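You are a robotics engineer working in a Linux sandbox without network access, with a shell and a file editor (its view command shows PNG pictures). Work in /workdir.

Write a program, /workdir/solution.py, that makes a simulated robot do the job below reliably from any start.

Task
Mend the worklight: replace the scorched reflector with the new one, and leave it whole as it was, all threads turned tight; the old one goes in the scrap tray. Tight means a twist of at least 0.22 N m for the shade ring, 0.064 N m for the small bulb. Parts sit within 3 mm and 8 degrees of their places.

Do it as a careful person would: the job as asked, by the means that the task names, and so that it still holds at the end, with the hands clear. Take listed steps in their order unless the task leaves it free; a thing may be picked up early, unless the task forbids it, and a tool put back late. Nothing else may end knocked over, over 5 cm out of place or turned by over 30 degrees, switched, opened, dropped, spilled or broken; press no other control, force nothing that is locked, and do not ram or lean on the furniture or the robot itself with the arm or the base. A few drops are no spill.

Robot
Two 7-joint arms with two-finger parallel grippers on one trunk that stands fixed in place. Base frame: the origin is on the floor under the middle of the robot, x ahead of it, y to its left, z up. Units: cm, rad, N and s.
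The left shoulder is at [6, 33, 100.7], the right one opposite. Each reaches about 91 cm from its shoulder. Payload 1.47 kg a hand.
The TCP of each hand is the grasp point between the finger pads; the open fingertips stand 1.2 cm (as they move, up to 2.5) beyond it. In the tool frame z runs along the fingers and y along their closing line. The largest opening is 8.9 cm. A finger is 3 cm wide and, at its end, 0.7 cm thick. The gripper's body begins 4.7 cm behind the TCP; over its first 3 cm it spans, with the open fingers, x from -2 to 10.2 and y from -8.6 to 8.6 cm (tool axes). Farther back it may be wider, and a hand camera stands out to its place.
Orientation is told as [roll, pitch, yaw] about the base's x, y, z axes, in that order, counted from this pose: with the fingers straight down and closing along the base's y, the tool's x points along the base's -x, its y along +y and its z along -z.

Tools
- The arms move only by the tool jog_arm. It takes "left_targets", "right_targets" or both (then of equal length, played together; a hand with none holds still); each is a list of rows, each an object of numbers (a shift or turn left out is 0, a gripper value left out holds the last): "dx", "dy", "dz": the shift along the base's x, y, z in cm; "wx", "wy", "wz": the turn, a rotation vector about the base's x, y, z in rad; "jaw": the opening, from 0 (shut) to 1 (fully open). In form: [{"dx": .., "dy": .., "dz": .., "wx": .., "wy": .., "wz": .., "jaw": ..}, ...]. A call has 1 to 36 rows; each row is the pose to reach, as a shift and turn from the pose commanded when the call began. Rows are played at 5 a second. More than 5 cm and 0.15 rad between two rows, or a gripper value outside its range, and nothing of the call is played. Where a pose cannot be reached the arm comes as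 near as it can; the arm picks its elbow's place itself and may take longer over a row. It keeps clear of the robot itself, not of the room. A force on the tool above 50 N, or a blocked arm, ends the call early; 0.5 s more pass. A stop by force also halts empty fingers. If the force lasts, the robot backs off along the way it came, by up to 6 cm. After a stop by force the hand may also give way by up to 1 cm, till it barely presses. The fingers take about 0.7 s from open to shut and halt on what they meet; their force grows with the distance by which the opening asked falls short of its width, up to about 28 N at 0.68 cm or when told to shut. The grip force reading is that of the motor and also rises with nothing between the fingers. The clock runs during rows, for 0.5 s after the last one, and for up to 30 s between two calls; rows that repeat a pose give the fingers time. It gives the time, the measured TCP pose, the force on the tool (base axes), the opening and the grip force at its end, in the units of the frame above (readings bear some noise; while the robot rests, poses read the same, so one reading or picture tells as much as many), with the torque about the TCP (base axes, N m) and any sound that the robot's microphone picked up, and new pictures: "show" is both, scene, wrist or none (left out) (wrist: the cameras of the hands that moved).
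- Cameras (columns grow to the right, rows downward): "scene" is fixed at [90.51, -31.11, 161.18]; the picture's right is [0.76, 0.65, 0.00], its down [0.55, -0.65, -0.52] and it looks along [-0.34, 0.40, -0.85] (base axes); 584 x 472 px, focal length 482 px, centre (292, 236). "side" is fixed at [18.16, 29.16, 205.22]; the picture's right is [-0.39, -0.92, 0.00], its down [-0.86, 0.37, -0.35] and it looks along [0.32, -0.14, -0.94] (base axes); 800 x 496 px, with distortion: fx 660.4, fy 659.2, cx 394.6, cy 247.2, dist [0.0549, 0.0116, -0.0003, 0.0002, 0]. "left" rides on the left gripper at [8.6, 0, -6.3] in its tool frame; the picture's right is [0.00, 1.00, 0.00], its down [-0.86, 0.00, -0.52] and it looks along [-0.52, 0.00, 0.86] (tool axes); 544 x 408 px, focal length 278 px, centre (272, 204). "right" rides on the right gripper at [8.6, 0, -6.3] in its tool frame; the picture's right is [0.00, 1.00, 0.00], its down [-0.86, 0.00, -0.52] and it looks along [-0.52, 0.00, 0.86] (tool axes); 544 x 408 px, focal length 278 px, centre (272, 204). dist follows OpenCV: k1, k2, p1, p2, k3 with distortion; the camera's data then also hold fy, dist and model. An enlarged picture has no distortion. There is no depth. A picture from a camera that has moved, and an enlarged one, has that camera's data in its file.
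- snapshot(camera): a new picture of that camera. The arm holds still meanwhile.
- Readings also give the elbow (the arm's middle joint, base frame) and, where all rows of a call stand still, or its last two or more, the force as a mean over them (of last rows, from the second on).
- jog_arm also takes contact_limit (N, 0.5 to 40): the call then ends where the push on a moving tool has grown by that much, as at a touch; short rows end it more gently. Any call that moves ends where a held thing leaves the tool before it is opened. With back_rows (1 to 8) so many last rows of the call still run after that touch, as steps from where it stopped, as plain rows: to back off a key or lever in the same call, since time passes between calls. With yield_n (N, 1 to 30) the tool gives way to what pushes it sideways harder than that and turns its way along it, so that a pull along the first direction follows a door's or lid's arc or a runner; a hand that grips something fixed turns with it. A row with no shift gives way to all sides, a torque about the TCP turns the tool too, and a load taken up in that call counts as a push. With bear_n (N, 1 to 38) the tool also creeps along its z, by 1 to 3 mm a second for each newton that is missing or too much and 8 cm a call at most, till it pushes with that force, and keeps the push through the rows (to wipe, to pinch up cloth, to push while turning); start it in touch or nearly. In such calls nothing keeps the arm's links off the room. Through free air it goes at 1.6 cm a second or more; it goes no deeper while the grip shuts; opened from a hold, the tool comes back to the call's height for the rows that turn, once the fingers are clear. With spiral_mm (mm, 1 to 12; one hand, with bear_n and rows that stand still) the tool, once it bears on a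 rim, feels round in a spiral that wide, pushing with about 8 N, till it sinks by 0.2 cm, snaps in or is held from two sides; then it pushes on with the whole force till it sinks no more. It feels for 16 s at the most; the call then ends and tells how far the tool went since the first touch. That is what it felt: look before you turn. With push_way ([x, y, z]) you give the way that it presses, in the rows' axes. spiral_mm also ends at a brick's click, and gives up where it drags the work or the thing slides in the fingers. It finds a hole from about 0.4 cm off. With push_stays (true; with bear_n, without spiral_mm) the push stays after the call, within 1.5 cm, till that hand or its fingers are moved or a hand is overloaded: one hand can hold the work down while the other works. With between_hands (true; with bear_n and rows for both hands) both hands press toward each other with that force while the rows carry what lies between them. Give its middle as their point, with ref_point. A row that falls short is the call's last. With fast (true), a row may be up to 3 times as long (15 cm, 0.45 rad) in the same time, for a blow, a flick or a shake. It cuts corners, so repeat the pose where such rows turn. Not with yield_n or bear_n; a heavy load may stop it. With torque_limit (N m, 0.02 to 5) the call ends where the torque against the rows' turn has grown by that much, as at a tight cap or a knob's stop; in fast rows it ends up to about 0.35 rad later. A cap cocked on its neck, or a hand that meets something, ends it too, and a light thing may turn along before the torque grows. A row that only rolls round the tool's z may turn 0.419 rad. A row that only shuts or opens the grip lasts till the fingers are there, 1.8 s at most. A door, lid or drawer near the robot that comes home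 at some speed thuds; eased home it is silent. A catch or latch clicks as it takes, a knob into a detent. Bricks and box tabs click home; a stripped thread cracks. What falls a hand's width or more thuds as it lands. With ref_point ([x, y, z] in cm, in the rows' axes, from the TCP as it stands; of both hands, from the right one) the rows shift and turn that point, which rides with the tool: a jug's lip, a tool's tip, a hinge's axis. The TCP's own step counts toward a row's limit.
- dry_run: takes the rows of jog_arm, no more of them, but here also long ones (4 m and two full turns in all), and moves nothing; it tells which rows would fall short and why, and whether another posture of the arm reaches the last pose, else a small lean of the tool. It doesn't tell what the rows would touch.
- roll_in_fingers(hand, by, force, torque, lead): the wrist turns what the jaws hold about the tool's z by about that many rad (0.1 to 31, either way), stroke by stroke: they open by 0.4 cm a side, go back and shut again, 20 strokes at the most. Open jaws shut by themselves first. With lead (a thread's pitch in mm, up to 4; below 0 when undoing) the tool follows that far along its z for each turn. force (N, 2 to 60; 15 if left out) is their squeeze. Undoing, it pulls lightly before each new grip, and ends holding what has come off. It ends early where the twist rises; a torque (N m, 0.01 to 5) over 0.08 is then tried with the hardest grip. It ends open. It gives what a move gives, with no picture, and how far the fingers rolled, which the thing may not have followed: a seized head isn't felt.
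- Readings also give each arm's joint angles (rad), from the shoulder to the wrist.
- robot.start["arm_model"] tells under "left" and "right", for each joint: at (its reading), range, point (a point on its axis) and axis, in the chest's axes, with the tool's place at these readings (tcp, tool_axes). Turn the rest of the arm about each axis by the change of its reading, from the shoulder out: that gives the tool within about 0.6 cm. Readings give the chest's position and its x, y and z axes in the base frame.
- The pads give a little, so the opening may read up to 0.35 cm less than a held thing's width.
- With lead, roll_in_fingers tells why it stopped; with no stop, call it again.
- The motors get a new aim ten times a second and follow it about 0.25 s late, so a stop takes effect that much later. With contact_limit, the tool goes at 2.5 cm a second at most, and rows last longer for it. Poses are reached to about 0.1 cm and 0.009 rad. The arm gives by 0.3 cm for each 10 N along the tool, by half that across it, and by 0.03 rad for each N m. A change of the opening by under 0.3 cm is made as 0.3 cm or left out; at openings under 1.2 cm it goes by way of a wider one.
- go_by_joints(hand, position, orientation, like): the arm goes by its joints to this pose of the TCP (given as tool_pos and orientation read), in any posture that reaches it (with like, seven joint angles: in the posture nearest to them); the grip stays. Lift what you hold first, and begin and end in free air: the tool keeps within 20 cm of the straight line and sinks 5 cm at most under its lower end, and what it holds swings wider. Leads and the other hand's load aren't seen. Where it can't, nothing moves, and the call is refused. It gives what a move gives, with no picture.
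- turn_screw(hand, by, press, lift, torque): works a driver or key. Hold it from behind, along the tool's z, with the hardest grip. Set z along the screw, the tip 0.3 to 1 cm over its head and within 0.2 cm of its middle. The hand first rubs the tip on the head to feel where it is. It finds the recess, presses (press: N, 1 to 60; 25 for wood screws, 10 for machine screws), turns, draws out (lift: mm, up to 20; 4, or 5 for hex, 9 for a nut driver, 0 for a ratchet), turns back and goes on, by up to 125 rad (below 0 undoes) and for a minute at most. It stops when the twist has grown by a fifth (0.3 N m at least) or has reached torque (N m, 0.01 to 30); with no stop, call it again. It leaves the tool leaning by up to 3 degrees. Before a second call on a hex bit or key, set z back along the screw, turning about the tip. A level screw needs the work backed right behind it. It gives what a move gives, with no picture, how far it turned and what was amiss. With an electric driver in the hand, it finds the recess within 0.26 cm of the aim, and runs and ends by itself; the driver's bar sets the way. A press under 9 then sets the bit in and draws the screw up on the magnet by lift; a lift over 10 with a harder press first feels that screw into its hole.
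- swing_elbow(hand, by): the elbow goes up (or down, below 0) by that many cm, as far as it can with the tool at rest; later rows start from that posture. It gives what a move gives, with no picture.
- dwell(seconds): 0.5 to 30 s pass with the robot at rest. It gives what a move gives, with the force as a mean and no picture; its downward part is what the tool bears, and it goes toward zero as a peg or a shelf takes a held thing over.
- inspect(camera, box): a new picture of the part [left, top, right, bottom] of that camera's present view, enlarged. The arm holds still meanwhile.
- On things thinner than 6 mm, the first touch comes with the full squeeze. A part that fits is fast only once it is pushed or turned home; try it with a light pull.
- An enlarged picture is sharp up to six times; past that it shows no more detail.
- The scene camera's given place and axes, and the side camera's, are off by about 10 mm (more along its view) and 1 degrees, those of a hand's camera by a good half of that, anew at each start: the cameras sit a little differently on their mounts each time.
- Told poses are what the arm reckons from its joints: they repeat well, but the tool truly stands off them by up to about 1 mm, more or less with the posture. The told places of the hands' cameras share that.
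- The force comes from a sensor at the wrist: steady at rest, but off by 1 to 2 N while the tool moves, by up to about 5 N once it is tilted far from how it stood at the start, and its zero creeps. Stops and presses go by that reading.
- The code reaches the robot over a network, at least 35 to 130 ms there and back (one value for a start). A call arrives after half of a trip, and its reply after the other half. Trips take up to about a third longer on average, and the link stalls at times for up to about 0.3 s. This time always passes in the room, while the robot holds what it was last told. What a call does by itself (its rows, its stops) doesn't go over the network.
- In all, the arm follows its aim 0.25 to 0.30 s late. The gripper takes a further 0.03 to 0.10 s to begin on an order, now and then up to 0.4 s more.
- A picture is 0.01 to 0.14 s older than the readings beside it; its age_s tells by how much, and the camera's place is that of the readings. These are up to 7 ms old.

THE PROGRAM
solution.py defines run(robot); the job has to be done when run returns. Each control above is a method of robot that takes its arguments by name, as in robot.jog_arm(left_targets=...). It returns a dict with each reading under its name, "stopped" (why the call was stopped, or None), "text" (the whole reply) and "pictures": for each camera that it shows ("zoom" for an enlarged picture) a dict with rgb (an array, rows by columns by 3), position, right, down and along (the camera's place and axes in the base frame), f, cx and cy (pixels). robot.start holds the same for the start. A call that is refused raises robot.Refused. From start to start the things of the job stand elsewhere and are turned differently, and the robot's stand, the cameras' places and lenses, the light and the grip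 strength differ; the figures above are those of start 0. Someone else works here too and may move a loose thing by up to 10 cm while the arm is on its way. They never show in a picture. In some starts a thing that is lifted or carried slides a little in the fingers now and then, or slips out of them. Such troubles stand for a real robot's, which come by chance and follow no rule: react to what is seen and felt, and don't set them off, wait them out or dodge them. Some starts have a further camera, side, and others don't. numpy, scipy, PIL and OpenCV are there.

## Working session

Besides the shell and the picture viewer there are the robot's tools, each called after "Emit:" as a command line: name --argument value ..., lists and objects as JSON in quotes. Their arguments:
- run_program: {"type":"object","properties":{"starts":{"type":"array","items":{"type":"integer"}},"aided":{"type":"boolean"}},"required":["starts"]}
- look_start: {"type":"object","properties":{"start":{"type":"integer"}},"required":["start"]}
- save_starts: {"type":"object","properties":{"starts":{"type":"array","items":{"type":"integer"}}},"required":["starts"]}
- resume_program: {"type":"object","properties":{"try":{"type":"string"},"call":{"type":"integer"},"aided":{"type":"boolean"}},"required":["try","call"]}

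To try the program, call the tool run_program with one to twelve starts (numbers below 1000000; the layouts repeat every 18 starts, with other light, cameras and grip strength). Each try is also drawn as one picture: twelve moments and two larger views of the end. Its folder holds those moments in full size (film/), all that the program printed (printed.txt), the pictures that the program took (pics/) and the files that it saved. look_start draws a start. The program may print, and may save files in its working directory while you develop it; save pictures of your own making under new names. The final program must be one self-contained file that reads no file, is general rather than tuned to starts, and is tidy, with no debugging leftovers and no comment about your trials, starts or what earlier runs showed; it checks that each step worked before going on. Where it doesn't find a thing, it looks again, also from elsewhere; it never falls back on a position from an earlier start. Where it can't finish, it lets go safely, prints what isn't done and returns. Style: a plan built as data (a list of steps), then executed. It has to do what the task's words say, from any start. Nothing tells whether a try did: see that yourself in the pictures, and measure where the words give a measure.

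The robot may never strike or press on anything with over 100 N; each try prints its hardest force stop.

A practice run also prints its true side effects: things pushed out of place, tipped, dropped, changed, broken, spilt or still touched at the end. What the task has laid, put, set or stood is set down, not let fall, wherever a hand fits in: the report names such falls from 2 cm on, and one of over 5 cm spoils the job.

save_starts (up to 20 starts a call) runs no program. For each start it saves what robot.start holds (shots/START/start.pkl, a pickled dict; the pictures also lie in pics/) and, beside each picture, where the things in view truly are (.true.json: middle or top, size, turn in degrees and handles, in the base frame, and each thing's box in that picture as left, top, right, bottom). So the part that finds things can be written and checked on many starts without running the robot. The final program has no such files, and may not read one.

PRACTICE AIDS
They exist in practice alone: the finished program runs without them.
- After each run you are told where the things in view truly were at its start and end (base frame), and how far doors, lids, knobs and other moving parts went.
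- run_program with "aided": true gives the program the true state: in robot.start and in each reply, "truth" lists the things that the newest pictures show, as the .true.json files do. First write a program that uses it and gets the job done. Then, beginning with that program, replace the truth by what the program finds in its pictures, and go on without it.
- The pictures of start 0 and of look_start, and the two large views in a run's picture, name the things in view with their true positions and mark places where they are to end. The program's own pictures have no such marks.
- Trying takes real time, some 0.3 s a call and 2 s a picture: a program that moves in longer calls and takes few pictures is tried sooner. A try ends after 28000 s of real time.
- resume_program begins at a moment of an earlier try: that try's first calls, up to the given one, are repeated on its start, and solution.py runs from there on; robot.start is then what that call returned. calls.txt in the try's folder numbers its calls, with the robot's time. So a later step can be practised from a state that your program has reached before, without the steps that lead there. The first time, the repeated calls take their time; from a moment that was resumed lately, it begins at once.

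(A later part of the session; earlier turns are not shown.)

```bash
cd /workdir && sed -n 1,420p solution.py
```

```text
"""Mend the worklight: take it apart, swap the reflector and build it up again.

The hand cameras find each thing by fitting its outline to the edges in their pictures. Guard, bulb and
ring wait on bare spots of the table. Threads are turned until the wrist feels that they are tight.
The steps are listed in PLAN, at the end of the file.

Lengths are in cm, angles in rad, forces in N and twists in N m; places are in the base frame.
"""
from dataclasses import dataclass, field
from functools import cached_property
from itertools import product

import cv2
import numpy as np
from scipy import interpolate, ndimage
from scipy.spatial.transform import Rotation

UP = np.array([0.0, 0.0, 1.0])
TOOL_DOWN = np.diag([-1.0, 1.0, -1.0])
FULL_OPENING = 8.9
SPOKES = np.array([(np.cos(angle), np.sin(angle), 0.0) for angle in np.arange(16) * np.pi / 8])


class Trouble(Exception):
    """A step did not work out; it may be tried again."""


def turn(vector):
    return Rotation.from_rotvec(vector).as_matrix()


def turn_between(a, b):
    """The shortest turn, as a rotation vector, that takes direction a to direction b."""
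    axis = np.cross(a, b)
    size = np.linalg.norm(axis)
    return axis / size * np.arctan2(size, a @ b) if size > 1e-9 else np.zeros(3)


def unit(vector):
    return vector / np.linalg.norm(vector, axis=-1, keepdims=True)


def heading(angle):
    return np.array([np.cos(angle), np.sin(angle), 0.0])


def bearing(vector):
    return float(np.arctan2(vector[1], vector[0]))


def level_gap(a, b):
    return float(np.hypot(a[0] - b[0], a[1] - b[1]))


def at_height(point, z):
    return np.array([point[0], point[1], z])


def tool_rotation(yaw, lean=0.0, toward=0.0):
    """Fingers down, turned by yaw, then leaning so that they point toward the given bearing."""
    return turn(lean * np.cross(heading(toward), UP)) @ turn(yaw * UP) @ TOOL_DOWN


def fingertip(opening):
    """How far the fingertips stand beyond the TCP at this opening."""
    return float(np.interp(opening, [0, 3, 5.7, 6.7, FULL_OPENING], [2.36, 2.35, 2.05, 1.8, 1.2]))


# ---------------------------------------------------------------- the arms

class Link:
    """Passes calls to the robot and keeps its newest readings."""

    def __init__(self, robot):
        self.robot = robot
        self.readings = robot.start

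    def call(self, name, **arguments):
        try:
            reply = getattr(self.robot, name)(**arguments)
        except self.robot.Refused as refusal:
            raise Trouble(f"{name} was refused: {refusal}") from refusal
        if "left_tool_pos" in reply:
            self.readings = reply
        return reply


def heard(reply, sound):
    return any(line.startswith("heard") and sound in line for line in reply["text"].splitlines())


class Arm:
    WRIST_MARGIN = 0.55
    LEAST_SPARE = 0.5

    def __init__(self, link, hand):
        self.link, self.hand = link, hand
        self.side = 1 if hand == "left" else -1
        model = link.robot.start["arm_model"][hand]
        joints, tcp = np.array(model["point"]), np.array(model["tcp"])
        self.shoulder = np.array(link.readings["chest position"]) + joints[0]
        self.span = np.linalg.norm(joints[3] - joints[1]) + np.linalg.norm(joints[5] - joints[3])
        self.hand_length = abs((tcp - joints[5]) @ model["axis"][6])
        self.wrist_offset = np.linalg.norm(np.cross(tcp - joints[5], model["axis"][6]))
        self.mount = np.zeros(6)

    def read(self, name):
        return np.array(self.link.readings[f"{self.hand}_{name}"], float)

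    @property
    def pos(self):
        return self.read("tool_pos")

    @property
    def rot(self):
        return Rotation.from_euler("xyz", self.read("orientation")).as_matrix() @ TOOL_DOWN

    @property
    def width(self):
        return float(self.read("grip_width"))

    @property
    def force(self):
        mean = f"{self.hand}_mean force" in self.link.readings
        return self.read("mean force" if mean else "wrist_force")

    @property
    def twist(self):
        return float(self.read("wrist_torque")[2])

    @property
    def twisted(self):
        """Whether the shoulder has wound round so far that it may soon come to its stop."""
        return abs(self.read("joint angles")[2]) > 1.5

    def untwist(self):
        """Take up the plain posture, with the elbow on top, where the hand is now."""
        like = [-self.side * self.outward(self.pos), 0.2, 0.0, 1.7, 0.0, 1.4, float(self.read("joint angles")[6])]
        self.link.call("go_by_joints", hand=self.hand, position=self.pos.tolist(),
                       orientation=self.read("orientation").tolist(), like=like)

    def outward(self, pos):
        return bearing(pos - self.shoulder)

    def yaw_at(self, pos, roll):
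        """The yaw for a wrist roll, counted from where the camera faces the shoulder."""
        return self.outward(pos) + self.side * roll

    def roll_of(self, pos, rot):
        return (self.side * (self.split(rot)[1] - self.outward(pos))) % (2 * np.pi)

    @staticmethod
    def split(rot):
        """A tool rotation as its lean (a rotation vector) and its yaw."""
        lean = turn_between(-UP, rot[:, 2])
        return lean, bearing(-(turn(-lean) @ rot)[:, 0])

    def spare_reach(self, pos, rot):
        """How far the arm is from being stretched in this pose; below zero it cannot get there."""
        if abs(self.roll_of(pos, rot) - np.pi) > np.pi - self.WRIST_MARGIN:
            return -np.inf
        wrist = pos - self.hand_length * rot[:, 2] - self.shoulder
        along = wrist @ rot[:, 2]
        across = np.linalg.norm(wrist - along * rot[:, 2])
        return self.span - np.hypot(across - self.wrist_offset, along)

    def drawn_in(self, pos, rot):
        """The place nearest to pos, at its height, that the arm reaches with ease."""
        inward = -heading(self.outward(pos))
        places = (pos + shift * inward for shift in np.arange(0, 30, 0.25))
        return next((p for p in places if self.spare_reach(p, rot) > self.LEAST_SPARE), pos)

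    def jog(self, rows, **options):
        return self.link.call("jog_arm", **{f"{self.hand}_targets": rows}, **options)

    def nudge(self, shift=(0, 0, 0), spin=(0, 0, 0), steps=1, hold=0, jaw=None, **options):
        """Shift and turn the commanded pose in equal steps, then stand still for some rows."""
        whole = np.concatenate([shift, spin]).astype(float)
        shares = [k / steps for k in range(1, steps + 1)] + [1.0] * hold
        return self.jog([self.row(share * whole, jaw) for share in shares], **options)

    @staticmethod
    def row(values, jaw=None):
        row = dict(zip(("dx", "dy", "dz", "wx", "wy", "wz"), map(float, values)))
        if jaw is not None:
            row["jaw"] = float(np.clip(jaw / FULL_OPENING, 0, 1))
        return row

    def sweep(self, pos, rot, step, jaw=None, **options):
        """Go in a straight line, rolling the wrist the way round that its range allows."""
        first_pos, (first_lean, first_yaw) = self.pos, self.split(self.rot)
        lean, yaw = self.split(rot)
        wound = self.yaw_at(first_pos, self.read("joint angles")[6] + np.pi)
        first_yaw += 2 * np.pi * round((wound - first_yaw) / (2 * np.pi))
        if abs((yaw - first_yaw + np.pi) % (2 * np.pi) - np.pi) < 0.2:
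            yaw += 2 * np.pi * round((first_yaw - yaw) / (2 * np.pi))
        else:
            yaw = self.yaw_at(pos, self.roll_of(pos, rot))
        swing = np.hypot(yaw - first_yaw, np.linalg.norm(lean - first_lean))
        count = int(np.ceil(max(np.linalg.norm(pos - first_pos) / step, swing / 0.14, 1)))
        path = [(first_pos + s * (pos - first_pos),
                 turn(first_lean + s * (lean - first_lean)) @ tool_rotation(first_yaw + s * (yaw - first_yaw)))
                for s in np.linspace(0, 1, count + 1)]
        for k in range(0, count, 20):
            origin, facing = path[k]
            rows = [self.row([*(p - origin), *Rotation.from_matrix(r @ facing.T).as_rotvec()], jaw)
                    for p, r in path[k + 1:k + 21]]
            reply = self.jog(rows, **options)
            if reply["stopped"]:
                break
        return reply

    def move(self, pos, rot=None, jaw=None, step=3.0, within=0.4, **options):
        """Go to a pose through free air, and make sure of having got there."""
        rot = self.rot if rot is None else rot
        reply = self.sweep(pos, rot, step, jaw, **options)
        for _ in range(3):
            miss, twist = pos - self.pos, Rotation.from_matrix(rot @ self.rot.T).as_rotvec()
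            if reply["stopped"] or np.linalg.norm(miss) + 8 * np.linalg.norm(twist) < within + 0.05:
                break
            reply = self.sweep(pos, rot, step) if np.linalg.norm(miss) > 0.3 else self.nudge(0.6 * miss, 0.6 * twist)
        if reply["stopped"]:
            raise Trouble(f"the {self.hand} arm was stopped: {reply['stopped']}")
        if np.linalg.norm(pos - self.pos) > 0.6:
            raise Trouble(f"the {self.hand} arm fell short")

    def rise(self, height, step=2.0):
        """Go up to at least this height, giving way toward the shoulder where the arm is too short."""
        for _ in range(3):
            if self.pos[2] > height - 0.5:
                return
            stopped = self.sweep(self.drawn_in(at_height(self.pos, height), self.rot), self.rot, step)["stopped"]
            if stopped:
                raise Trouble(f"the {self.hand} arm was stopped: {stopped}")

    def travel(self, pos, rot, height, jaw=None, within=0.4):
        """Rise to a safe height, cross over at no less than that, and come down to the pose."""
        self.rise(height)
        if pos[2] < height - 0.5:
            self.move(self.drawn_in(at_height(pos, height), rot), rot, jaw)
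            self.move(pos, rot, step=1.0, within=within, contact_limit=5)
        else:
            self.move(pos, rot, jaw, within=within)

    def feel(self, shift, limit=3.0, step=0.15):
        """Creep on until something is touched; tells whether it was."""
        steps = int(np.clip(np.ceil(np.linalg.norm(shift) / step), 1, 36))
        return bool(self.nudge(shift, steps=steps, contact_limit=limit)["stopped"])

    def set_jaw(self, *openings):
        self.jog([self.row(np.zeros(6), opening) for opening in openings])

    def roll(self, **arguments):
        """Turn a thing stroke by stroke; gives the angle rolled and why it ended."""
        reply = self.link.call("roll_in_fingers", hand=self.hand, **arguments)
        return float(reply.get("fingers rolled", 0.0)), reply["stopped"] or ""

    def look(self):
        return View(self.link.call("snapshot", camera=self.hand)["pictures"][self.hand], self)

    def look_closer(self, view, points):
        """An enlarged picture of the part of the present view that holds these points."""
        pixels = np.clip(view.project(points), 0, view.size)
        share = np.clip((np.ptp(pixels, axis=0) / view.size).max() * 1.25, 0.25, 1.0)
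        size = np.rint(share * view.size / 4) * 4
        corner = np.clip(np.rint((pixels.min(0) + pixels.max(0) - size) / 2), 0, view.size - size)
        box = [int(edge) for edge in (*corner, *(corner + size))]
        return View(self.link.call("inspect", camera=self.hand, box=box)["pictures"]["zoom"], self)


# ---------------------------------------------------------------- pictures

class View:
    """A picture from a hand's camera, together with the pose that the hand had."""

    def __init__(self, picture, arm):
        self.arm, self.tool_pos, self.tool_rot, self.opening = arm, arm.pos, arm.rot, arm.width
        self.rgb = np.asarray(picture["rgb"], np.float32)
        self.size = np.array(self.rgb.shape[1::-1])
        self.told_eye = np.array(picture["position"], float)
        self.told_axes = np.array([picture["right"], picture["down"], picture["along"]], float)
        self.focal = float(picture["f"])
        self.centre = np.array([picture["cx"], picture["cy"]], float)
        self.line_maps = {}

    @property
    def eye(self):
        return self.told_eye + self.tool_rot @ self.arm.mount[:3]

    @property
    def axes(self):
        return self.told_axes @ turn(self.tool_rot @ self.arm.mount[3:]).T

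    @cached_property
    def tones(self):
        """The picture without its grain, on a scale that is fair to dark things."""
        return np.log(cv2.GaussianBlur(self.rgb, (0, 0), 0.7 * np.sqrt(self.focal / 278)) + 25)

    def lines(self, sigma):
        """For each pixel: the direction of its edge (as a doubled angle), and the way that it gets lighter."""
        if sigma not in self.line_maps:
            tones = cv2.GaussianBlur(self.tones, (0, 0), 0.6 * sigma)
            dx, dy = (cv2.Sobel(tones, cv2.CV_32F, *order, scale=sigma / 8) for order in ((1, 0), (0, 1)))
            energy = (dx * dx + dy * dy).mean(-1) + 0.03 ** 2
            lines = np.dstack([(dx * dx - dy * dy).mean(-1) / energy, 2 * (dx * dy).mean(-1) / energy,
                               dx.mean(-1) / np.sqrt(energy), dy.mean(-1) / np.sqrt(energy)])
            self.line_maps[sigma] = cv2.GaussianBlur(lines, (0, 0), 0.6 * sigma)
        return self.line_maps[sigma]

    def project(self, points):
        local = (points - self.eye) @ self.axes.T
        return local[..., :2] / np.maximum(local[..., 2:], 1e-3) * self.focal + self.centre - 0.5

    def scale(self, point):
        """Pixels to the centimetre at this point."""
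        return self.focal / max((point - self.eye) @ self.axes[2], 1.0)

    def shows(self, points):
        """Which of the points lie in the picture, and not behind the fingers."""
        pixels = self.project(points)
        seen = ((pixels > 3) & (pixels < self.size - 4)).all(-1)
        eye, local = (self.eye - self.tool_pos) @ self.tool_rot, (points - self.tool_pos) @ self.tool_rot
        tip = fingertip(self.opening) + 0.15
        for x in (1.6, 0.0, -1.6):
            share = (eye[0] - x) / np.maximum(eye[0] - local[..., :1], 1e-3)
            _, y, z = np.moveaxis(eye + share * (local - eye), -1, 0)
            depth = np.abs(y) - self.opening / 2
            seen &= ~((share[..., 0] < 1) & (z < tip) & (depth > -0.15) & (depth < 1.0 + 0.4 * (tip - z)))
        return seen


def sample(image, pixels):
    pixels = np.clip(pixels, -1e4, 1e4).astype(np.float32)
    return cv2.remap(image, pixels[..., 0], pixels[..., 1], cv2.INTER_LINEAR, borderMode=cv2.BORDER_REPLICATE)


# ---------------------------------------------------------------- round things and their edges

@dataclass
class Shape:
    """A round part: its section as polygons of (radius, height), and the circles that show as edges.

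    A circle is (radius, height, contrast): 1 if it is lighter inside, -1 if darker, else 0. The flank
    is the profile of a smooth side, whose silhouette shows as well. A picture shows the part where its
    edges agree with the outline by at least the likeness. Its tone is 1 if it is lighter than any table,
    and -1 if darker. If it can lie on its side, it does so at the given tilt and height of its foot.
    """
    pieces: list
    circles: list
    likeness: float
    tone: int = 0
    flank: list = None
    on_side: tuple = None

    CELL = 0.05

    @cached_property
    def section(self):
        return [corner for piece in self.pieces for corner in piece]

    @cached_property
    def radius(self):
        return max(r for r, _ in self.section)

    @cached_property
    def height(self):
        return max(z for _, z in self.section)

    @cached_property
    def rests(self):
        """The ways in which it can rest on a table: the height of its foot, and its axis."""
        if not self.on_side:
            return [(0.0, UP)]
        tilt, height = self.on_side
        return [(0.0, UP)] + [(height, np.sin(tilt) * heading(angle) + np.cos(tilt) * UP)
                              for angle in np.linspace(0, 2 * np.pi, 24, endpoint=False)]

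    @cached_property
    def solid(self):
        cells = np.zeros((int(self.height / self.CELL) + 4, int(self.radius / self.CELL) + 4), np.uint8)
        for piece in self.pieces:
            cv2.fillPoly(cells, [np.rint(np.array(piece) / self.CELL).astype(np.int32) + (0, 1)], 1)
        return cells


@dataclass(eq=False)
class Thing:
    name: str
    shape: Shape
    foot: np.ndarray = field(default_factory=lambda: np.zeros(3))
    axis: np.ndarray = field(default_factory=UP.copy)

    def at(self, height):
        return self.foot + height * self.axis

    @property
    def middle(self):
        return self.at(self.shape.height / 2)

    @property
    def lying(self):
        return self.axis[2] < 0.7

    @property
    def frame(self):
        return turn(turn_between(UP, self.axis))

    def hull(self, lowest=0.0):
        """Points round the thing, from the given height up."""
        return self.circles((r, z) for r, z in self.shape.section if z >= lowest)

    def circles(self, corners):
        return np.concatenate([self.at(z) + r * SPOKES @ self.frame.T for r, z in corners])

    def has_its_tone(self, view):
        """Whether the view is as much lighter or darker here, against the table round it, as this thing is."""
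        within = self.circles(np.mean(piece, 0) for piece in self.shape.pieces)
        around = at_height(self.middle, self.foot[2]) + (self.shape.radius + 2) * SPOKES
        tone, ground = (np.median(sample(view.tones, view.project(points)[None])) for points in (within, around))
        return self.shape.tone == 0 or self.shape.tone * (tone - ground) > 0.1
```

Emit:
run_program --starts '[300,301,302,303,304,305,306,307,308,309,310,311]'

```text
start 300: the program ran to its end; ended at 845 s after 349 calls; force stops 0; side effects: none; picture: runs/046_start300/film.png
truly, at the start (base frame, cm): worklight middle [50.5, -0.1, 77.3], turned -59.0 degrees; new reflector middle [50.5, 23.5, 73.5], turned 76.0 degrees; shade ring middle [50.5, -0.1, 81.5], turned -59.0 degrees; small bulb middle [50.5, -0.1, 84.3], turned -59.0 degrees; wire guard middle [50.5, -0.1, 85.4], turned -59.0 degrees; scorched reflector middle [50.5, -0.1, 81.9], turned -59.0 degrees; scrap tray top [58.3, -32.0, 72.4], turned -92.0 degrees; orange tester screwdriver middle [68.0, 20.1, 72.6], turned -12.0 degrees; scrap tray middle [58.3, -32.0, 73.7], turned -92.0 degrees; three-way socket block middle [68.7, 32.3, 73.0], turned -171.0 degrees; white plug middle [72.2, 17.9, 74.0], turned 161.0 degrees; white plug middle [72.8, 14.1, 73.3], turned -151.0 degrees; white plug middle [76.3, 32.0, 76.6], turned 109.0 degrees
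truly, at the end (base frame, cm): worklight middle [50.4, -0.1, 77.3], turned -61.0 degrees; new reflector middle [50.3, 0.0, 81.9], turned 45.0 degrees; shade ring middle [50.4, -0.1, 81.5], turned 124.0 degrees; small bulb middle [50.4, -0.1, 84.3], turned 119.0 degrees; wire guard middle [50.4, -0.1, 85.4], turned -59.0 degrees; scorched reflector middle [57.9, -31.8, 73.9], turned -72.0 degrees; scrap tray top [58.3, -32.0, 72.4], turned -92.0 degrees; steel pliers middle [60.2, 58.2, 80.9], turned -90.0 degrees; insulating tape roll middle [66.4, 62.1, 81.4], turned -70.0 degrees; black screwdriver middle [61.6, 67.0, 81.4], turned 95.0 degrees; left box flap middle [79.7, 49.9, 79.0], turned to 204.0 degrees (shut 0.0, open 204.0); plug cover middle [68.3, 42.0, 73.1], turned 48.0 degrees; lead plug middle [68.3, 42.0, 72.4], turned 48.0 degrees; black lamp plug middle [73.5, -45.9, 72.7], turned -150.0 degrees; extension cord middle [48.2, 48.2, 67.3]; scrap tray middle [58.3, -32.0, 73.7], turned -92.0 degrees
truly, parts that move: outlet switch turns from -12 (shut) to 12 (open) degrees: -12 at the start, -12 to -12 on the way, -12 at the end; lamp switch turns from -12 (shut) to 12 (open) degrees: -12 at the start, -12 to -12 on the way, -12 at the end; pliers handle turns from 0 (shut) to 36 (open) degrees: 0 at the start, 0 to 0 on the way, 0 at the end; left box flap turns from 0 (shut) to 204 (open) degrees: 204 at the start, 204 to 204 on the way, 204 at the end
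Trouble: the shade ring is no longer where it was.
Done: the worklight is whole again, and the scorched reflector is in the tray.

start 301: the program ran to its end; ended at 830 s after 325 calls; force stops 0; side effects: none; picture: runs/046_start301/film.png
truly, at the start (base frame, cm): worklight middle [67.2, -12.6, 77.3], turned -67.0 degrees; new reflector middle [61.1, 19.2, 73.5], turned 91.0 degrees; shade ring middle [67.2, -12.6, 81.5], turned -67.0 degrees; small bulb middle [67.2, -12.6, 84.3], turned -67.0 degrees; wire guard middle [67.2, -12.6, 85.4], turned -67.0 degrees; scorched reflector middle [67.2, -12.6, 81.9], turned -67.0 degrees; scrap tray top [63.1, -36.3, 72.4], turned -89.0 degrees
truly, at the end (base frame, cm): worklight middle [67.2, -12.6, 77.3], turned -67.0 degrees; new reflector middle [67.1, -12.4, 81.9], turned 18.0 degrees; shade ring middle [67.2, -12.6, 81.5], turned -85.0 degrees; small bulb middle [67.2, -12.6, 84.3], turned -73.0 degrees; wire guard middle [67.2, -12.6, 85.4], turned -67.0 degrees; scorched reflector middle [63.1, -36.3, 73.9], turned -90.0 degrees; scrap tray top [63.1, -36.3, 72.4], turned -89.0 degrees; scrap tray middle [63.1, -36.3, 73.7], turned -89.0 degrees; white plug middle [83.7, 42.0, 76.1], turned 172.0 degrees; black lamp plug middle [83.5, -45.9, 72.7], turned -150.0 degrees; left box flap middle [89.7, 49.8, 79.0], turned to 204.0 degrees (shut 0.0, open 204.0); white plug middle [88.3, 44.1, 76.0], turned 100.0 degrees; three-way socket block middle [78.7, 32.3, 73.0], turned -171.0 degrees; white plug middle [86.3, 39.1, 75.0], turned -5.0 degrees; white plug middle [89.6, 42.0, 74.4], turned -180.0 degrees
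truly, parts that move: pliers handle turns from 0 (shut) to 36 (open) degrees: 0 at the start, 0 to 0 on the way, 0 at the end; left box flap turns from 0 (shut) to 204 (open) degrees: 204 at the start, 204 to 204 on the way, 204 at the end; outlet switch turns from -12 (shut) to 12 (open) degrees: -12 at the start, -12 to -12 on the way, -12 at the end; lamp switch turns from -12 (shut) to 12 (open) degrees: -12 at the start, -12 to -12 on the way, -12 at the end; top bench drawer slides from 0 (shut) to 414 (open) mm: 0 at the start, 0 to 0 on the way, 0 at the end; kitchen scale tare button slides from 0 (shut) to 2 (open) mm: -0 at the start, -0 to -0 on the way, -0 at the end; middle bench drawer slides from 0 (shut) to 414 (open) mm: 0 at the start, 0 to 0 on the way, 0 at the end
Done: the worklight is whole again, and the scorched reflector is in the tray.

start 302: the program ran to its end; ended at 892 s after 371 calls; force stops 0; side effects: none; picture: runs/046_start302/film.png
truly, at the start (base frame, cm): worklight middle [54.1, 15.4, 77.3], turned -100.0 degrees; new reflector middle [59.2, 37.3, 73.5], turned 2.0 degrees; shade ring middle [54.1, 15.4, 81.5], turned -100.0 degrees; small bulb middle [54.1, 15.4, 84.3], turned -100.0 degrees; wire guard middle [54.1, 15.4, 85.4], turned -100.0 degrees; scorched reflector middle [54.1, 15.4, 81.9], turned -100.0 degrees; scrap tray top [62.8, -24.7, 72.4], turned -85.0 degrees
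truly, at the end (base frame, cm): worklight middle [54.1, 15.5, 77.3], turned -104.0 degrees; new reflector middle [54.1, 15.6, 81.9], turned -39.0 degrees; shade ring middle [54.1, 15.5, 81.5], turned -135.0 degrees; small bulb middle [54.1, 15.5, 84.3], turned -120.0 degrees; wire guard middle [54.1, 15.5, 85.4], turned -98.0 degrees; scorched reflector middle [62.5, -24.5, 73.9], turned -126.0 degrees; scrap tray top [62.8, -24.7, 72.4], turned -85.0 degrees; insulating tape roll middle [71.4, 72.1, 81.4], turned -70.0 degrees; glass cup middle [76.6, 68.9, 83.9], turned -90.0 degrees; black screwdriver middle [66.6, 77.0, 81.4], turned 95.0 degrees; plug cover middle [73.3, 52.0, 73.1], turned 48.0 degrees; lead plug middle [73.3, 52.0, 72.4], turned 48.0 degrees; white plug middle [78.7, 52.0, 76.1], turned 172.0 degrees; extension cord middle [53.2, 58.2, 67.3]; three-way socket block middle [73.7, 42.3, 73.0], turned -171.0 degrees; left box flap middle [84.7, 59.8, 79.0], turned to 204.0 degrees (shut 0.0, open 204.0)
truly, parts that move: lamp switch turns from -12 (shut) to 12 (open) degrees: -12 at the start, -12 to -12 on the way, -12 at the end; pliers handle turns from 0 (shut) to 36 (open) degrees: 0 at the start, 0 to 0 on the way, 0 at the end; outlet switch turns from -12 (shut) to 12 (open) degrees: -12 at the start, -12 to -12 on the way, -12 at the end; left box flap turns from 0 (shut) to 204 (open) degrees: 204 at the start, 204 to 204 on the way, 204 at the end; right box flap turns from 0 (shut) to 212 (open) degrees: 212 at the start, 212 to 212 on the way, 212 at the end
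Trouble: the shade ring did not go onto the lamp.
Done: the worklight is whole again, and the scorched reflector is in the tray.

start 303: the program ran to its end; ended at 986 s after 392 calls; force stops 0; side effects: none; picture: runs/046_start303/film.png
truly, at the start (base frame, cm): worklight middle [64.1, -14.4, 77.3], turned -105.0 degrees; new reflector middle [55.3, 22.5, 73.5], turned 150.0 degrees; shade ring middle [64.1, -14.4, 81.5], turned -105.0 degrees; small bulb middle [64.1, -14.4, 84.3], turned -105.0 degrees; wire guard middle [64.1, -14.4, 85.4], turned -105.0 degrees; scorched reflector middle [64.1, -14.4, 81.9], turned -105.0 degrees; scrap tray top [61.0, -36.8, 72.4], turned -80.0 degrees
truly, at the end (base frame, cm): worklight middle [64.1, -14.4, 77.3], turned -106.0 degrees; new reflector middle [64.1, -14.5, 81.9], turned 98.0 degrees; shade ring middle [64.1, -14.4, 81.5], turned 57.0 degrees; small bulb middle [64.1, -14.4, 84.3], turned -47.0 degrees; wire guard middle [64.1, -14.4, 85.4], turned -105.0 degrees; scorched reflector middle [61.0, -37.0, 73.9], turned -139.0 degrees; scrap tray top [61.0, -36.8, 72.4], turned -80.0 degrees; steel pliers middle [65.2, 58.2, 80.9], turned -90.0 degrees; scrap tray middle [61.0, -36.8, 73.7], turned -80.0 degrees; stripped cord end middle [72.0, 43.3, 72.7], turned 48.0 degrees; extension cord middle [53.2, 48.2, 67.3]; plug cover middle [73.3, 42.0, 73.1], turned 48.0 degrees; lead plug middle [73.3, 42.0, 72.4], turned 48.0 degrees; left box flap middle [84.7, 49.8, 79.0], turned to 204.0 degrees (shut 0.0, open 204.0); brass pin middle [74.3, 39.8, 72.6], turned 48.0 degrees; brass pin middle [75.6, 41.3, 72.6], turned 48.0 degrees
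truly, parts that move: outlet switch turns from -12 (shut) to 12 (open) degrees: -12 at the start, -12 to -12 on the way, -12 at the end; lamp switch turns from -12 (shut) to 12 (open) degrees: -12 at the start, -12 to -12 on the way, -12 at the end; pliers handle turns from 0 (shut) to 36 (open) degrees: 0 at the start, 0 to 0 on the way, 0 at the end; left box flap turns from 0 (shut) to 204 (open) degrees: 204 at the start, 204 to 204 on the way, 204 at the end; right box flap turns from 0 (shut) to 212 (open) degrees: 212 at the start, 212 to 212 on the way, 212 at the end
Trouble: the small bulb touched nothing.
Trouble: the small bulb touched nothing.
Trouble: the small bulb did not come down on the bare table.
Trouble: the small bulb did not come down on the bare table.
Trouble: the small bulb did not come down on the bare table.
Trouble: the right arm was stopped: stopped in row 4 (right hand): the held thing left the tool; the commanded pose is now the measured one.
Done: the worklight is whole again, and the scorched reflector is in the tray.

start 304: the program ran to its end; ended at 854 s after 339 calls; force stops 0; side effects: none; picture: runs/046_start304/film.png
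truly, at the start (base frame, cm): worklight middle [58.6, 9.6, 77.3], turned -60.0 degrees; new reflector middle [58.5, 30.7, 73.5], turned -18.0 degrees; shade ring middle [58.6, 9.6, 81.5], turned -60.0 degrees; small bulb middle [58.6, 9.6, 84.3], turned -60.0 degrees; wire guard middle [58.6, 9.6, 85.4], turned -60.0 degrees; scorched reflector middle [58.6, 9.6, 81.9], turned -60.0 degrees; scrap tray top [63.1, -23.0, 72.4], turned -91.0 degrees; scrap tray middle [63.1, -23.0, 73.7], turned -91.0 degrees
truly, at the end (base frame, cm): worklight middle [58.5, 9.9, 77.3], turned -58.0 degrees; new reflector middle [58.5, 10.0, 81.9], turned -38.0 degrees; shade ring middle [58.5, 9.9, 81.5], turned 129.0 degrees; small bulb middle [58.5, 9.9, 84.3], turned 119.0 degrees; wire guard middle [58.5, 9.9, 85.4], turned -123.0 degrees; scorched reflector middle [62.3, -22.2, 73.9], turned 10.0 degrees; scrap tray top [63.1, -23.0, 72.4], turned -91.0 degrees; pliers handle middle [69.7, 64.4, 81.0], turned to 0.0 degrees (shut 0.0, open 36.0); steel pliers middle [70.2, 63.2, 80.9], turned -90.0 degrees; insulating tape roll middle [76.4, 67.1, 81.4], turned -70.0 degrees; black screwdriver middle [71.6, 72.0, 81.4], turned 95.0 degrees; glass cup middle [81.6, 63.9, 83.9], turned -90.0 degrees; extension cord middle [58.2, 53.2, 67.3]; plug cover middle [78.3, 47.0, 73.1], turned 48.0 degrees; lead plug middle [78.3, 47.0, 72.4], turned 48.0 degrees; white plug middle [83.7, 47.0, 76.1], turned 172.0 degrees
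truly, parts that move: pliers handle turns from 0 (shut) to 36 (open) degrees: 0 at the start, 0 to 0 on the way, 0 at the end; outlet switch turns from -12 (shut) to 12 (open) degrees: -12 at the start, -12 to -12 on the way, -12 at the end
Trouble: the wire guard is no longer where it was.
Done: the worklight is whole again, and the scorched reflector is in the tray.

start 305: the program ran to its end; ended at 820 s after 329 calls; force stops 0; side effects: none; picture: runs/046_start305/film.png
truly, at the start (base frame, cm): worklight middle [50.9, 9.5, 77.3], turned -101.0 degrees; new reflector middle [50.6, 34.2, 73.5], turned 122.0 degrees; shade ring middle [50.9, 9.5, 81.5], turned -101.0 degrees; small bulb middle [50.9, 9.5, 84.3], turned -101.0 degrees; wire guard middle [50.9, 9.5, 85.4], turned -101.0 degrees; scorched reflector middle [50.9, 9.5, 81.9], turned -101.0 degrees; scrap tray top [54.0, -29.7, 72.4], turned -92.0 degrees; orange tester screwdriver middle [68.0, 30.1, 72.6], turned -12.0 degrees; three-way socket block middle [68.7, 42.3, 73.0], turned -171.0 degrees; white plug middle [72.2, 27.9, 74.0], turned 161.0 degrees; scrap tray middle [54.0, -29.7, 73.7], turned -92.0 degrees; white plug middle [76.3, 42.0, 76.6], turned 109.0 degrees; white plug middle [74.1, 44.7, 75.6], turned -161.0 degrees; white plug middle [72.8, 24.1, 73.3], turned -151.0 degrees; right box flap middle [79.7, 38.5, 78.7], turned to 212.0 degrees (shut 0.0, open 212.0)
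truly, at the end (base frame, cm): worklight middle [50.9, 9.6, 77.3], turned -104.0 degrees; new reflector middle [50.9, 9.6, 81.9], turned 91.0 degrees; shade ring middle [50.9, 9.6, 81.5], turned 74.0 degrees; small bulb middle [50.9, 9.6, 84.3], turned 78.0 degrees; wire guard middle [50.9, 9.6, 85.4], turned -101.0 degrees; scorched reflector middle [53.2, -29.5, 73.9], turned -46.0 degrees; scrap tray top [54.0, -29.7, 72.4], turned -92.0 degrees; glass cup middle [71.6, 68.9, 83.9], turned -90.0 degrees; plug cover middle [68.3, 52.0, 73.1], turned 48.0 degrees; white plug middle [73.7, 52.0, 76.1], turned 172.0 degrees; lead plug middle [68.3, 52.0, 72.4], turned 48.0 degrees; white plug middle [73.9, 47.6, 74.6], turned 1.0 degrees; left box flap middle [79.7, 59.9, 79.0], turned to 204.0 degrees (shut 0.0, open 204.0); white plug middle [75.9, 54.8, 74.6], turned 135.0 degrees; white plug middle [78.3, 54.1, 76.0], turned 100.0 degrees; three-way socket block middle [68.7, 42.3, 73.0], turned -171.0 degrees
truly, parts that move: right box flap turns from 0 (shut) to 212 (open) degrees: 212 at the start, 212 to 212 on the way, 212 at the end; outlet switch turns from -12 (shut) to 12 (open) degrees: -12 at the start, -12 to -12 on the way, -12 at the end; lamp switch turns from -12 (shut) to 12 (open) degrees: -12 at the start, -12 to -12 on the way, -12 at the end; top bench drawer slides from 0 (shut) to 414 (open) mm: 0 at the start, 0 to 0 on the way, 0 at the end; kitchen scale tare button slides from 0 (shut) to 2 (open) mm: -0 at the start, -0 to -0 on the way, -0 at the end; pliers handle turns from 0 (shut) to 36 (open) degrees: 0 at the start, 0 to 0 on the way, 0 at the end; left box flap turns from 0 (shut) to 204 (open) degrees: 204 at the start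, 204 to 204 on the way, 204 at the end
Done: the worklight is whole again, and the scorched reflector is in the tray.

start 306: the program ran to its end; ended at 809 s after 317 calls; force stops 0; side effects: none; picture: runs/046_start306/film.png
truly, at the start (base frame, cm): worklight middle [60.0, 11.2, 77.3], turned -48.0 degrees; new reflector middle [60.3, 31.2, 73.5], turned 154.0 degrees; shade ring middle [60.0, 11.2, 81.5], turned -48.0 degrees; small bulb middle [60.0, 11.2, 84.3], turned -48.0 degrees; wire guard middle [60.0, 11.2, 85.4], turned -48.0 degrees; scorched reflector middle [60.0, 11.2, 81.9], turned -48.0 degrees; scrap tray top [65.6, -11.7, 72.4], turned -102.0 degrees
truly, at the end (base frame, cm): worklight middle [60.0, 11.2, 77.3], turned -51.0 degrees; new reflector middle [60.1, 11.3, 81.9], turned 131.0 degrees; shade ring middle [60.0, 11.2, 81.5], turned 128.0 degrees; small bulb middle [60.0, 11.2, 84.3], turned 127.0 degrees; wire guard middle [60.0, 11.2, 85.4], turned -48.0 degrees; scorched reflector middle [65.5, -11.4, 73.9], turned -17.0 degrees; steel pliers middle [70.2, 73.2, 80.9], turned -90.0 degrees; pliers handle middle [69.7, 74.4, 81.0], turned to 0.0 degrees (shut 0.0, open 36.0); extension cord middle [58.2, 63.2, 67.3]; plug cover middle [78.3, 57.0, 73.1], turned 48.0 degrees; insulating tape roll middle [76.4, 77.1, 81.4], turned -70.0 degrees; glass cup middle [81.6, 73.9, 83.9], turned -90.0 degrees; lead plug middle [78.3, 57.0, 72.4], turned 48.0 degrees; three-way socket block middle [78.7, 47.3, 73.0], turned -171.0 degrees; white plug middle [83.7, 57.0, 76.1], turned 172.0 degrees; black screwdriver middle [71.6, 82.0, 81.4], turned 95.0 degrees
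truly, parts that move: pliers handle turns from 0 (shut) to 36 (open) degrees: 0 at the start, 0 to 0 on the way, 0 at the end; outlet switch turns from -12 (shut) to 12 (open) degrees: -12 at the start, -12 to -12 on the way, -12 at the end
Done: the worklight is whole again, and the scorched reflector is in the tray.

start 307: the program ran to its end; ended at 854 s after 337 calls; force stops 0; side effects: none; picture: runs/046_start307/film.png
truly, at the start (base frame, cm): worklight middle [64.7, -0.4, 77.3], turned -125.0 degrees; new reflector middle [66.3, 21.7, 73.5], turned -4.0 degrees; shade ring middle [64.7, -0.4, 81.5], turned -125.0 degrees; small bulb middle [64.7, -0.4, 84.3], turned -125.0 degrees; wire guard middle [64.7, -0.4, 85.4], turned -125.0 degrees; scorched reflector middle [64.7, -0.4, 81.9], turned -125.0 degrees; scrap tray top [70.9, -25.4, 72.4], turned -80.0 degrees
truly, at the end (base frame, cm): worklight middle [64.7, -0.3, 77.3], turned -129.0 degrees; new reflector middle [64.8, -0.2, 81.9], turned -26.0 degrees; shade ring middle [64.7, -0.3, 81.5], turned -151.0 degrees; small bulb middle [64.7, -0.3, 84.3], turned -152.0 degrees; wire guard middle [64.7, -0.3, 85.4], turned -129.0 degrees; scorched reflector middle [71.0, -25.4, 73.9], turned -123.0 degrees; scrap tray top [70.9, -25.4, 72.4], turned -80.0 degrees; pliers handle middle [74.7, 64.4, 81.0], turned to 0.0 degrees (shut 0.0, open 36.0); steel pliers middle [75.2, 63.2, 80.9], turned -90.0 degrees; insulating tape roll middle [81.4, 67.1, 81.4], turned -70.0 degrees; black screwdriver middle [76.6, 72.0, 81.4], turned 95.0 degrees; extension cord middle [63.2, 53.2, 67.3]; glass cup middle [86.6, 63.9, 83.9], turned -90.0 degrees; plug cover middle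 [83.3, 47.0, 73.1], turned 48.0 degrees; lead plug middle [83.3, 47.0, 72.4], turned 48.0 degrees; white plug middle [88.7, 47.0, 76.1], turned 172.0 degrees
truly, parts that move: pliers handle turns from 0 (shut) to 36 (open) degrees: 0 at the start, 0 to 0 on the way, 0 at the end; outlet switch turns from -12 (shut) to 12 (open) degrees: -12 at the start, -12 to -12 on the way, -12 at the end
Done: the worklight is whole again, and the scorched reflector is in the tray.

start 308: the program ran to its end; ended at 814 s after 317 calls; force stops 0; side effects: none; picture: runs/046_start308/film.png
truly, at the start (base frame, cm): worklight middle [61.9, 7.0, 77.3], turned -89.0 degrees; new reflector middle [61.5, 31.0, 73.5], turned 82.0 degrees; shade ring middle [61.9, 7.0, 81.5], turned -89.0 degrees; small bulb middle [61.9, 7.0, 84.3], turned -89.0 degrees; wire guard middle [61.9, 7.0, 85.4], turned -89.0 degrees; scorched reflector middle [61.9, 7.0, 81.9], turned -89.0 degrees; scrap tray top [64.8, -18.1, 72.4], turned -81.0 degrees; scrap tray middle [64.8, -18.1, 73.7], turned -81.0 degrees
truly, at the end (base frame, cm): worklight middle [61.9, 7.0, 77.3], turned -91.0 degrees; new reflector middle [61.9, 7.1, 81.9], turned 46.0 degrees; shade ring middle [61.9, 7.0, 81.5], turned 78.0 degrees; small bulb middle [61.9, 7.0, 84.3], turned -94.0 degrees; wire guard middle [61.9, 7.0, 85.4], turned -93.0 degrees; scorched reflector middle [64.4, -18.0, 73.9], turned -37.0 degrees; scrap tray top [64.8, -18.1, 72.4], turned -81.0 degrees; pliers handle middle [69.7, 69.4, 81.0], turned to 0.0 degrees (shut 0.0, open 36.0); steel pliers middle [70.2, 68.2, 80.9], turned -90.0 degrees; insulating tape roll middle [76.4, 72.1, 81.4], turned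 -70.0 degrees; extension cord middle [58.2, 58.2, 67.3]; glass cup middle [81.6, 68.9, 83.9], turned -90.0 degrees; black screwdriver middle [71.6, 77.0, 81.4], turned 95.0 degrees; plug cover middle [78.3, 52.0, 73.1], turned 48.0 degrees; lead plug middle [78.3, 52.0, 72.4], turned 48.0 degrees; white plug middle [83.7, 52.0, 76.1], turned 172.0 degrees
truly, parts that move: pliers handle turns from 0 (shut) to 36 (open) degrees: 0 at the start, 0 to 0 on the way, 0 at the end; right box flap turns from 0 (shut) to 212 (open) degrees: 212 at the start, 212 to 212 on the way, 212 at the end; outlet switch turns from -12 (shut) to 12 (open) degrees: -12 at the start, -12 to -12 on the way, -12 at the end
Done: the worklight is whole again, and the scorched reflector is in the tray.

start 309: the program ran to its end; ended at 798 s after 332 calls; force stops 0; side effects: none; picture: runs/046_start309/film.png
truly, at the start (base frame, cm): worklight middle [65.5, 10.0, 77.3], turned -108.0 degrees; new reflector middle [67.1, 44.5, 73.5], turned -174.0 degrees; shade ring middle [65.5, 10.0, 81.5], turned -108.0 degrees; small bulb middle [65.5, 10.0, 84.3], turned -108.0 degrees; wire guard middle [65.5, 10.0, 85.4], turned -108.0 degrees; scorched reflector middle [65.5, 10.0, 81.9], turned -108.0 degrees; scrap tray top [73.0, -17.0, 72.4], turned -87.0 degrees
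truly, at the end (base frame, cm): worklight middle [65.5, 10.1, 77.3], turned -109.0 degrees; new reflector middle [65.7, 10.1, 81.9], turned 152.0 degrees; shade ring middle [65.5, 10.1, 81.5], turned -129.0 degrees; small bulb middle [65.5, 10.1, 84.3], turned 71.0 degrees; wire guard middle [65.5, 10.1, 85.4], turned -86.0 degrees; scorched reflector middle [73.1, -16.8, 73.9], turned -154.0 degrees; scrap tray top [73.0, -17.0, 72.4], turned -87.0 degrees; pliers handle middle [74.7, 74.4, 81.0], turned to 0.0 degrees (shut 0.0, open 36.0); steel pliers middle [75.2, 73.2, 80.9], turned -90.0 degrees; extension cord middle [63.2, 63.2, 67.3]; insulating tape roll middle [81.4, 77.1, 81.4], turned -70.0 degrees; plug cover middle [83.3, 57.0, 73.1], turned 48.0 degrees; lead plug middle [83.3, 57.0, 72.4], turned 48.0 degrees; three-way socket block middle [83.7, 47.3, 73.0], turned -171.0 degrees; glass cup middle [86.6, 73.9, 83.9], turned -90.0 degrees; black screwdriver middle [76.6, 82.0, 81.4], turned 95.0 degrees
truly, parts that move: pliers handle turns from 0 (shut) to 36 (open) degrees: 0 at the start, 0 to 0 on the way, 0 at the end; right box flap turns from 0 (shut) to 212 (open) degrees: 212 at the start, 212 to 212 on the way, 212 at the end; outlet switch turns from -12 (shut) to 12 (open) degrees: -12 at the start, -12 to -12 on the way, -12 at the end
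Done: the worklight is whole again, and the scorched reflector is in the tray.

start 310: the program ran to its end; ended at 802 s after 321 calls; force stops 0; side effects: none; picture: runs/046_start310/film.png
truly, at the start (base frame, cm): worklight middle [49.5, -5.9, 77.3], turned -139.0 degrees; new reflector middle [50.6, 18.2, 73.5], turned -138.0 degrees; shade ring middle [49.5, -5.9, 81.5], turned -139.0 degrees; small bulb middle [49.5, -5.9, 84.3], turned -139.0 degrees; wire guard middle [49.5, -5.9, 85.4], turned -139.0 degrees; scorched reflector middle [49.5, -5.9, 81.9], turned -139.0 degrees; scrap tray top [53.9, -35.1, 72.4], turned -93.0 degrees; scrap tray middle [53.9, -35.1, 73.7], turned -93.0 degrees
truly, at the end (base frame, cm): worklight middle [49.6, -5.9, 77.3], turned -140.0 degrees; new reflector middle [49.5, -5.8, 81.9], turned -158.0 degrees; shade ring middle [49.6, -5.9, 81.5], turned 41.0 degrees; small bulb middle [49.6, -5.9, 84.3], turned 38.0 degrees; wire guard middle [49.6, -5.9, 85.4], turned -138.0 degrees; scorched reflector middle [54.0, -34.8, 73.9], turned -163.0 degrees; scrap tray top [53.9, -35.1, 72.4], turned -93.0 degrees; pliers handle middle [59.7, 59.4, 81.0], turned to 0.0 degrees (shut 0.0, open 36.0); steel pliers middle [60.2, 58.2, 80.9], turned -90.0 degrees; left box flap middle [79.7, 49.9, 79.0], turned to 204.0 degrees (shut 0.0, open 204.0); plug cover middle [68.3, 42.0, 73.1], turned 48.0 degrees; white plug middle [73.7, 42.0, 76.1], turned 172.0 degrees; lead plug middle [68.3, 42.0, 72.4], turned 48.0 degrees; black lamp plug middle [73.5, -45.9, 72.7], turned -150.0 degrees; scrap tray middle [53.9, -35.1, 73.7], turned -93.0 degrees; white plug middle [78.3, 44.1, 76.0],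 turned 100.0 degrees
truly, parts that move: outlet switch turns from -12 (shut) to 12 (open) degrees: -12 at the start, -12 to -12 on the way, -12 at the end; lamp switch turns from -12 (shut) to 12 (open) degrees: -12 at the start, -12 to -12 on the way, -12 at the end; top bench drawer slides from 0 (shut) to 414 (open) mm: 0 at the start, 0 to 0 on the way, 0 at the end; pliers handle turns from 0 (shut) to 36 (open) degrees: 0 at the start, 0 to 0 on the way, 0 at the end; left box flap turns from 0 (shut) to 204 (open) degrees: 204 at the start, 204 to 204 on the way, 204 at the end
Done: the worklight is whole again, and the scorched reflector is in the tray.

start 311: the program ran to its end; ended at 904 s after 343 calls; force stops 0; side effects: none; picture: runs/046_start311/film.png
truly, at the start (base frame, cm): worklight middle [72.0, 12.4, 77.3], turned -86.0 degrees; new reflector middle [69.6, 35.9, 73.5], turned 103.0 degrees; shade ring middle [72.0, 12.4, 81.5], turned -86.0 degrees; small bulb middle [72.0, 12.4, 84.3], turned -86.0 degrees; wire guard middle [72.0, 12.4, 85.4], turned -86.0 degrees; scorched reflector middle [72.0, 12.4, 81.9], turned -86.0 degrees; scrap tray top [73.0, -31.3, 72.4], turned -91.0 degrees
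truly, at the end (base frame, cm): worklight middle [72.0, 12.4, 77.3], turned -89.0 degrees; new reflector middle [72.0, 12.5, 81.9], turned 80.0 degrees; shade ring middle [72.0, 12.4, 81.5], turned -110.0 degrees; small bulb middle [72.0, 12.4, 84.3], turned -108.0 degrees; wire guard middle [72.0, 12.4, 85.4], turned -89.0 degrees; scorched reflector middle [73.2, -30.8, 73.9], turned -137.0 degrees; scrap tray top [73.0, -31.3, 72.4], turned -91.0 degrees; pliers handle middle [79.7, 64.4, 81.0], turned to 0.0 degrees (shut 0.0, open 36.0); steel pliers middle [80.2, 63.2, 80.9], turned -90.0 degrees; extension cord middle [68.2, 53.2, 67.3]; black screwdriver middle [81.6, 72.0, 81.4], turned 95.0 degrees; insulating tape roll middle [86.4, 67.1, 81.4], turned -70.0 degrees; scrap tray middle [73.0, -31.3, 73.7], turned -91.0 degrees; glass cup middle [91.6, 63.9, 83.9], turned -90.0 degrees; plug cover middle [88.3, 47.0, 73.1], turned 48.0 degrees; lead plug middle [88.3, 47.0, 72.4], turned 48.0 degrees
truly, parts that move: pliers handle turns from 0 (shut) to 36 (open) degrees: 0 at the start, 0 to 0 on the way, 0 at the end; right box flap turns from 0 (shut) to 212 (open) degrees: 212 at the start, 212 to 212 on the way, 212 at the end; outlet switch turns from -12 (shut) to 12 (open) degrees: -12 at the start, -12 to -12 on the way, -12 at the end
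Trouble: the wire guard is no longer where it was.
Done: the worklight is whole again, and the scorched reflector is in the tray.
```

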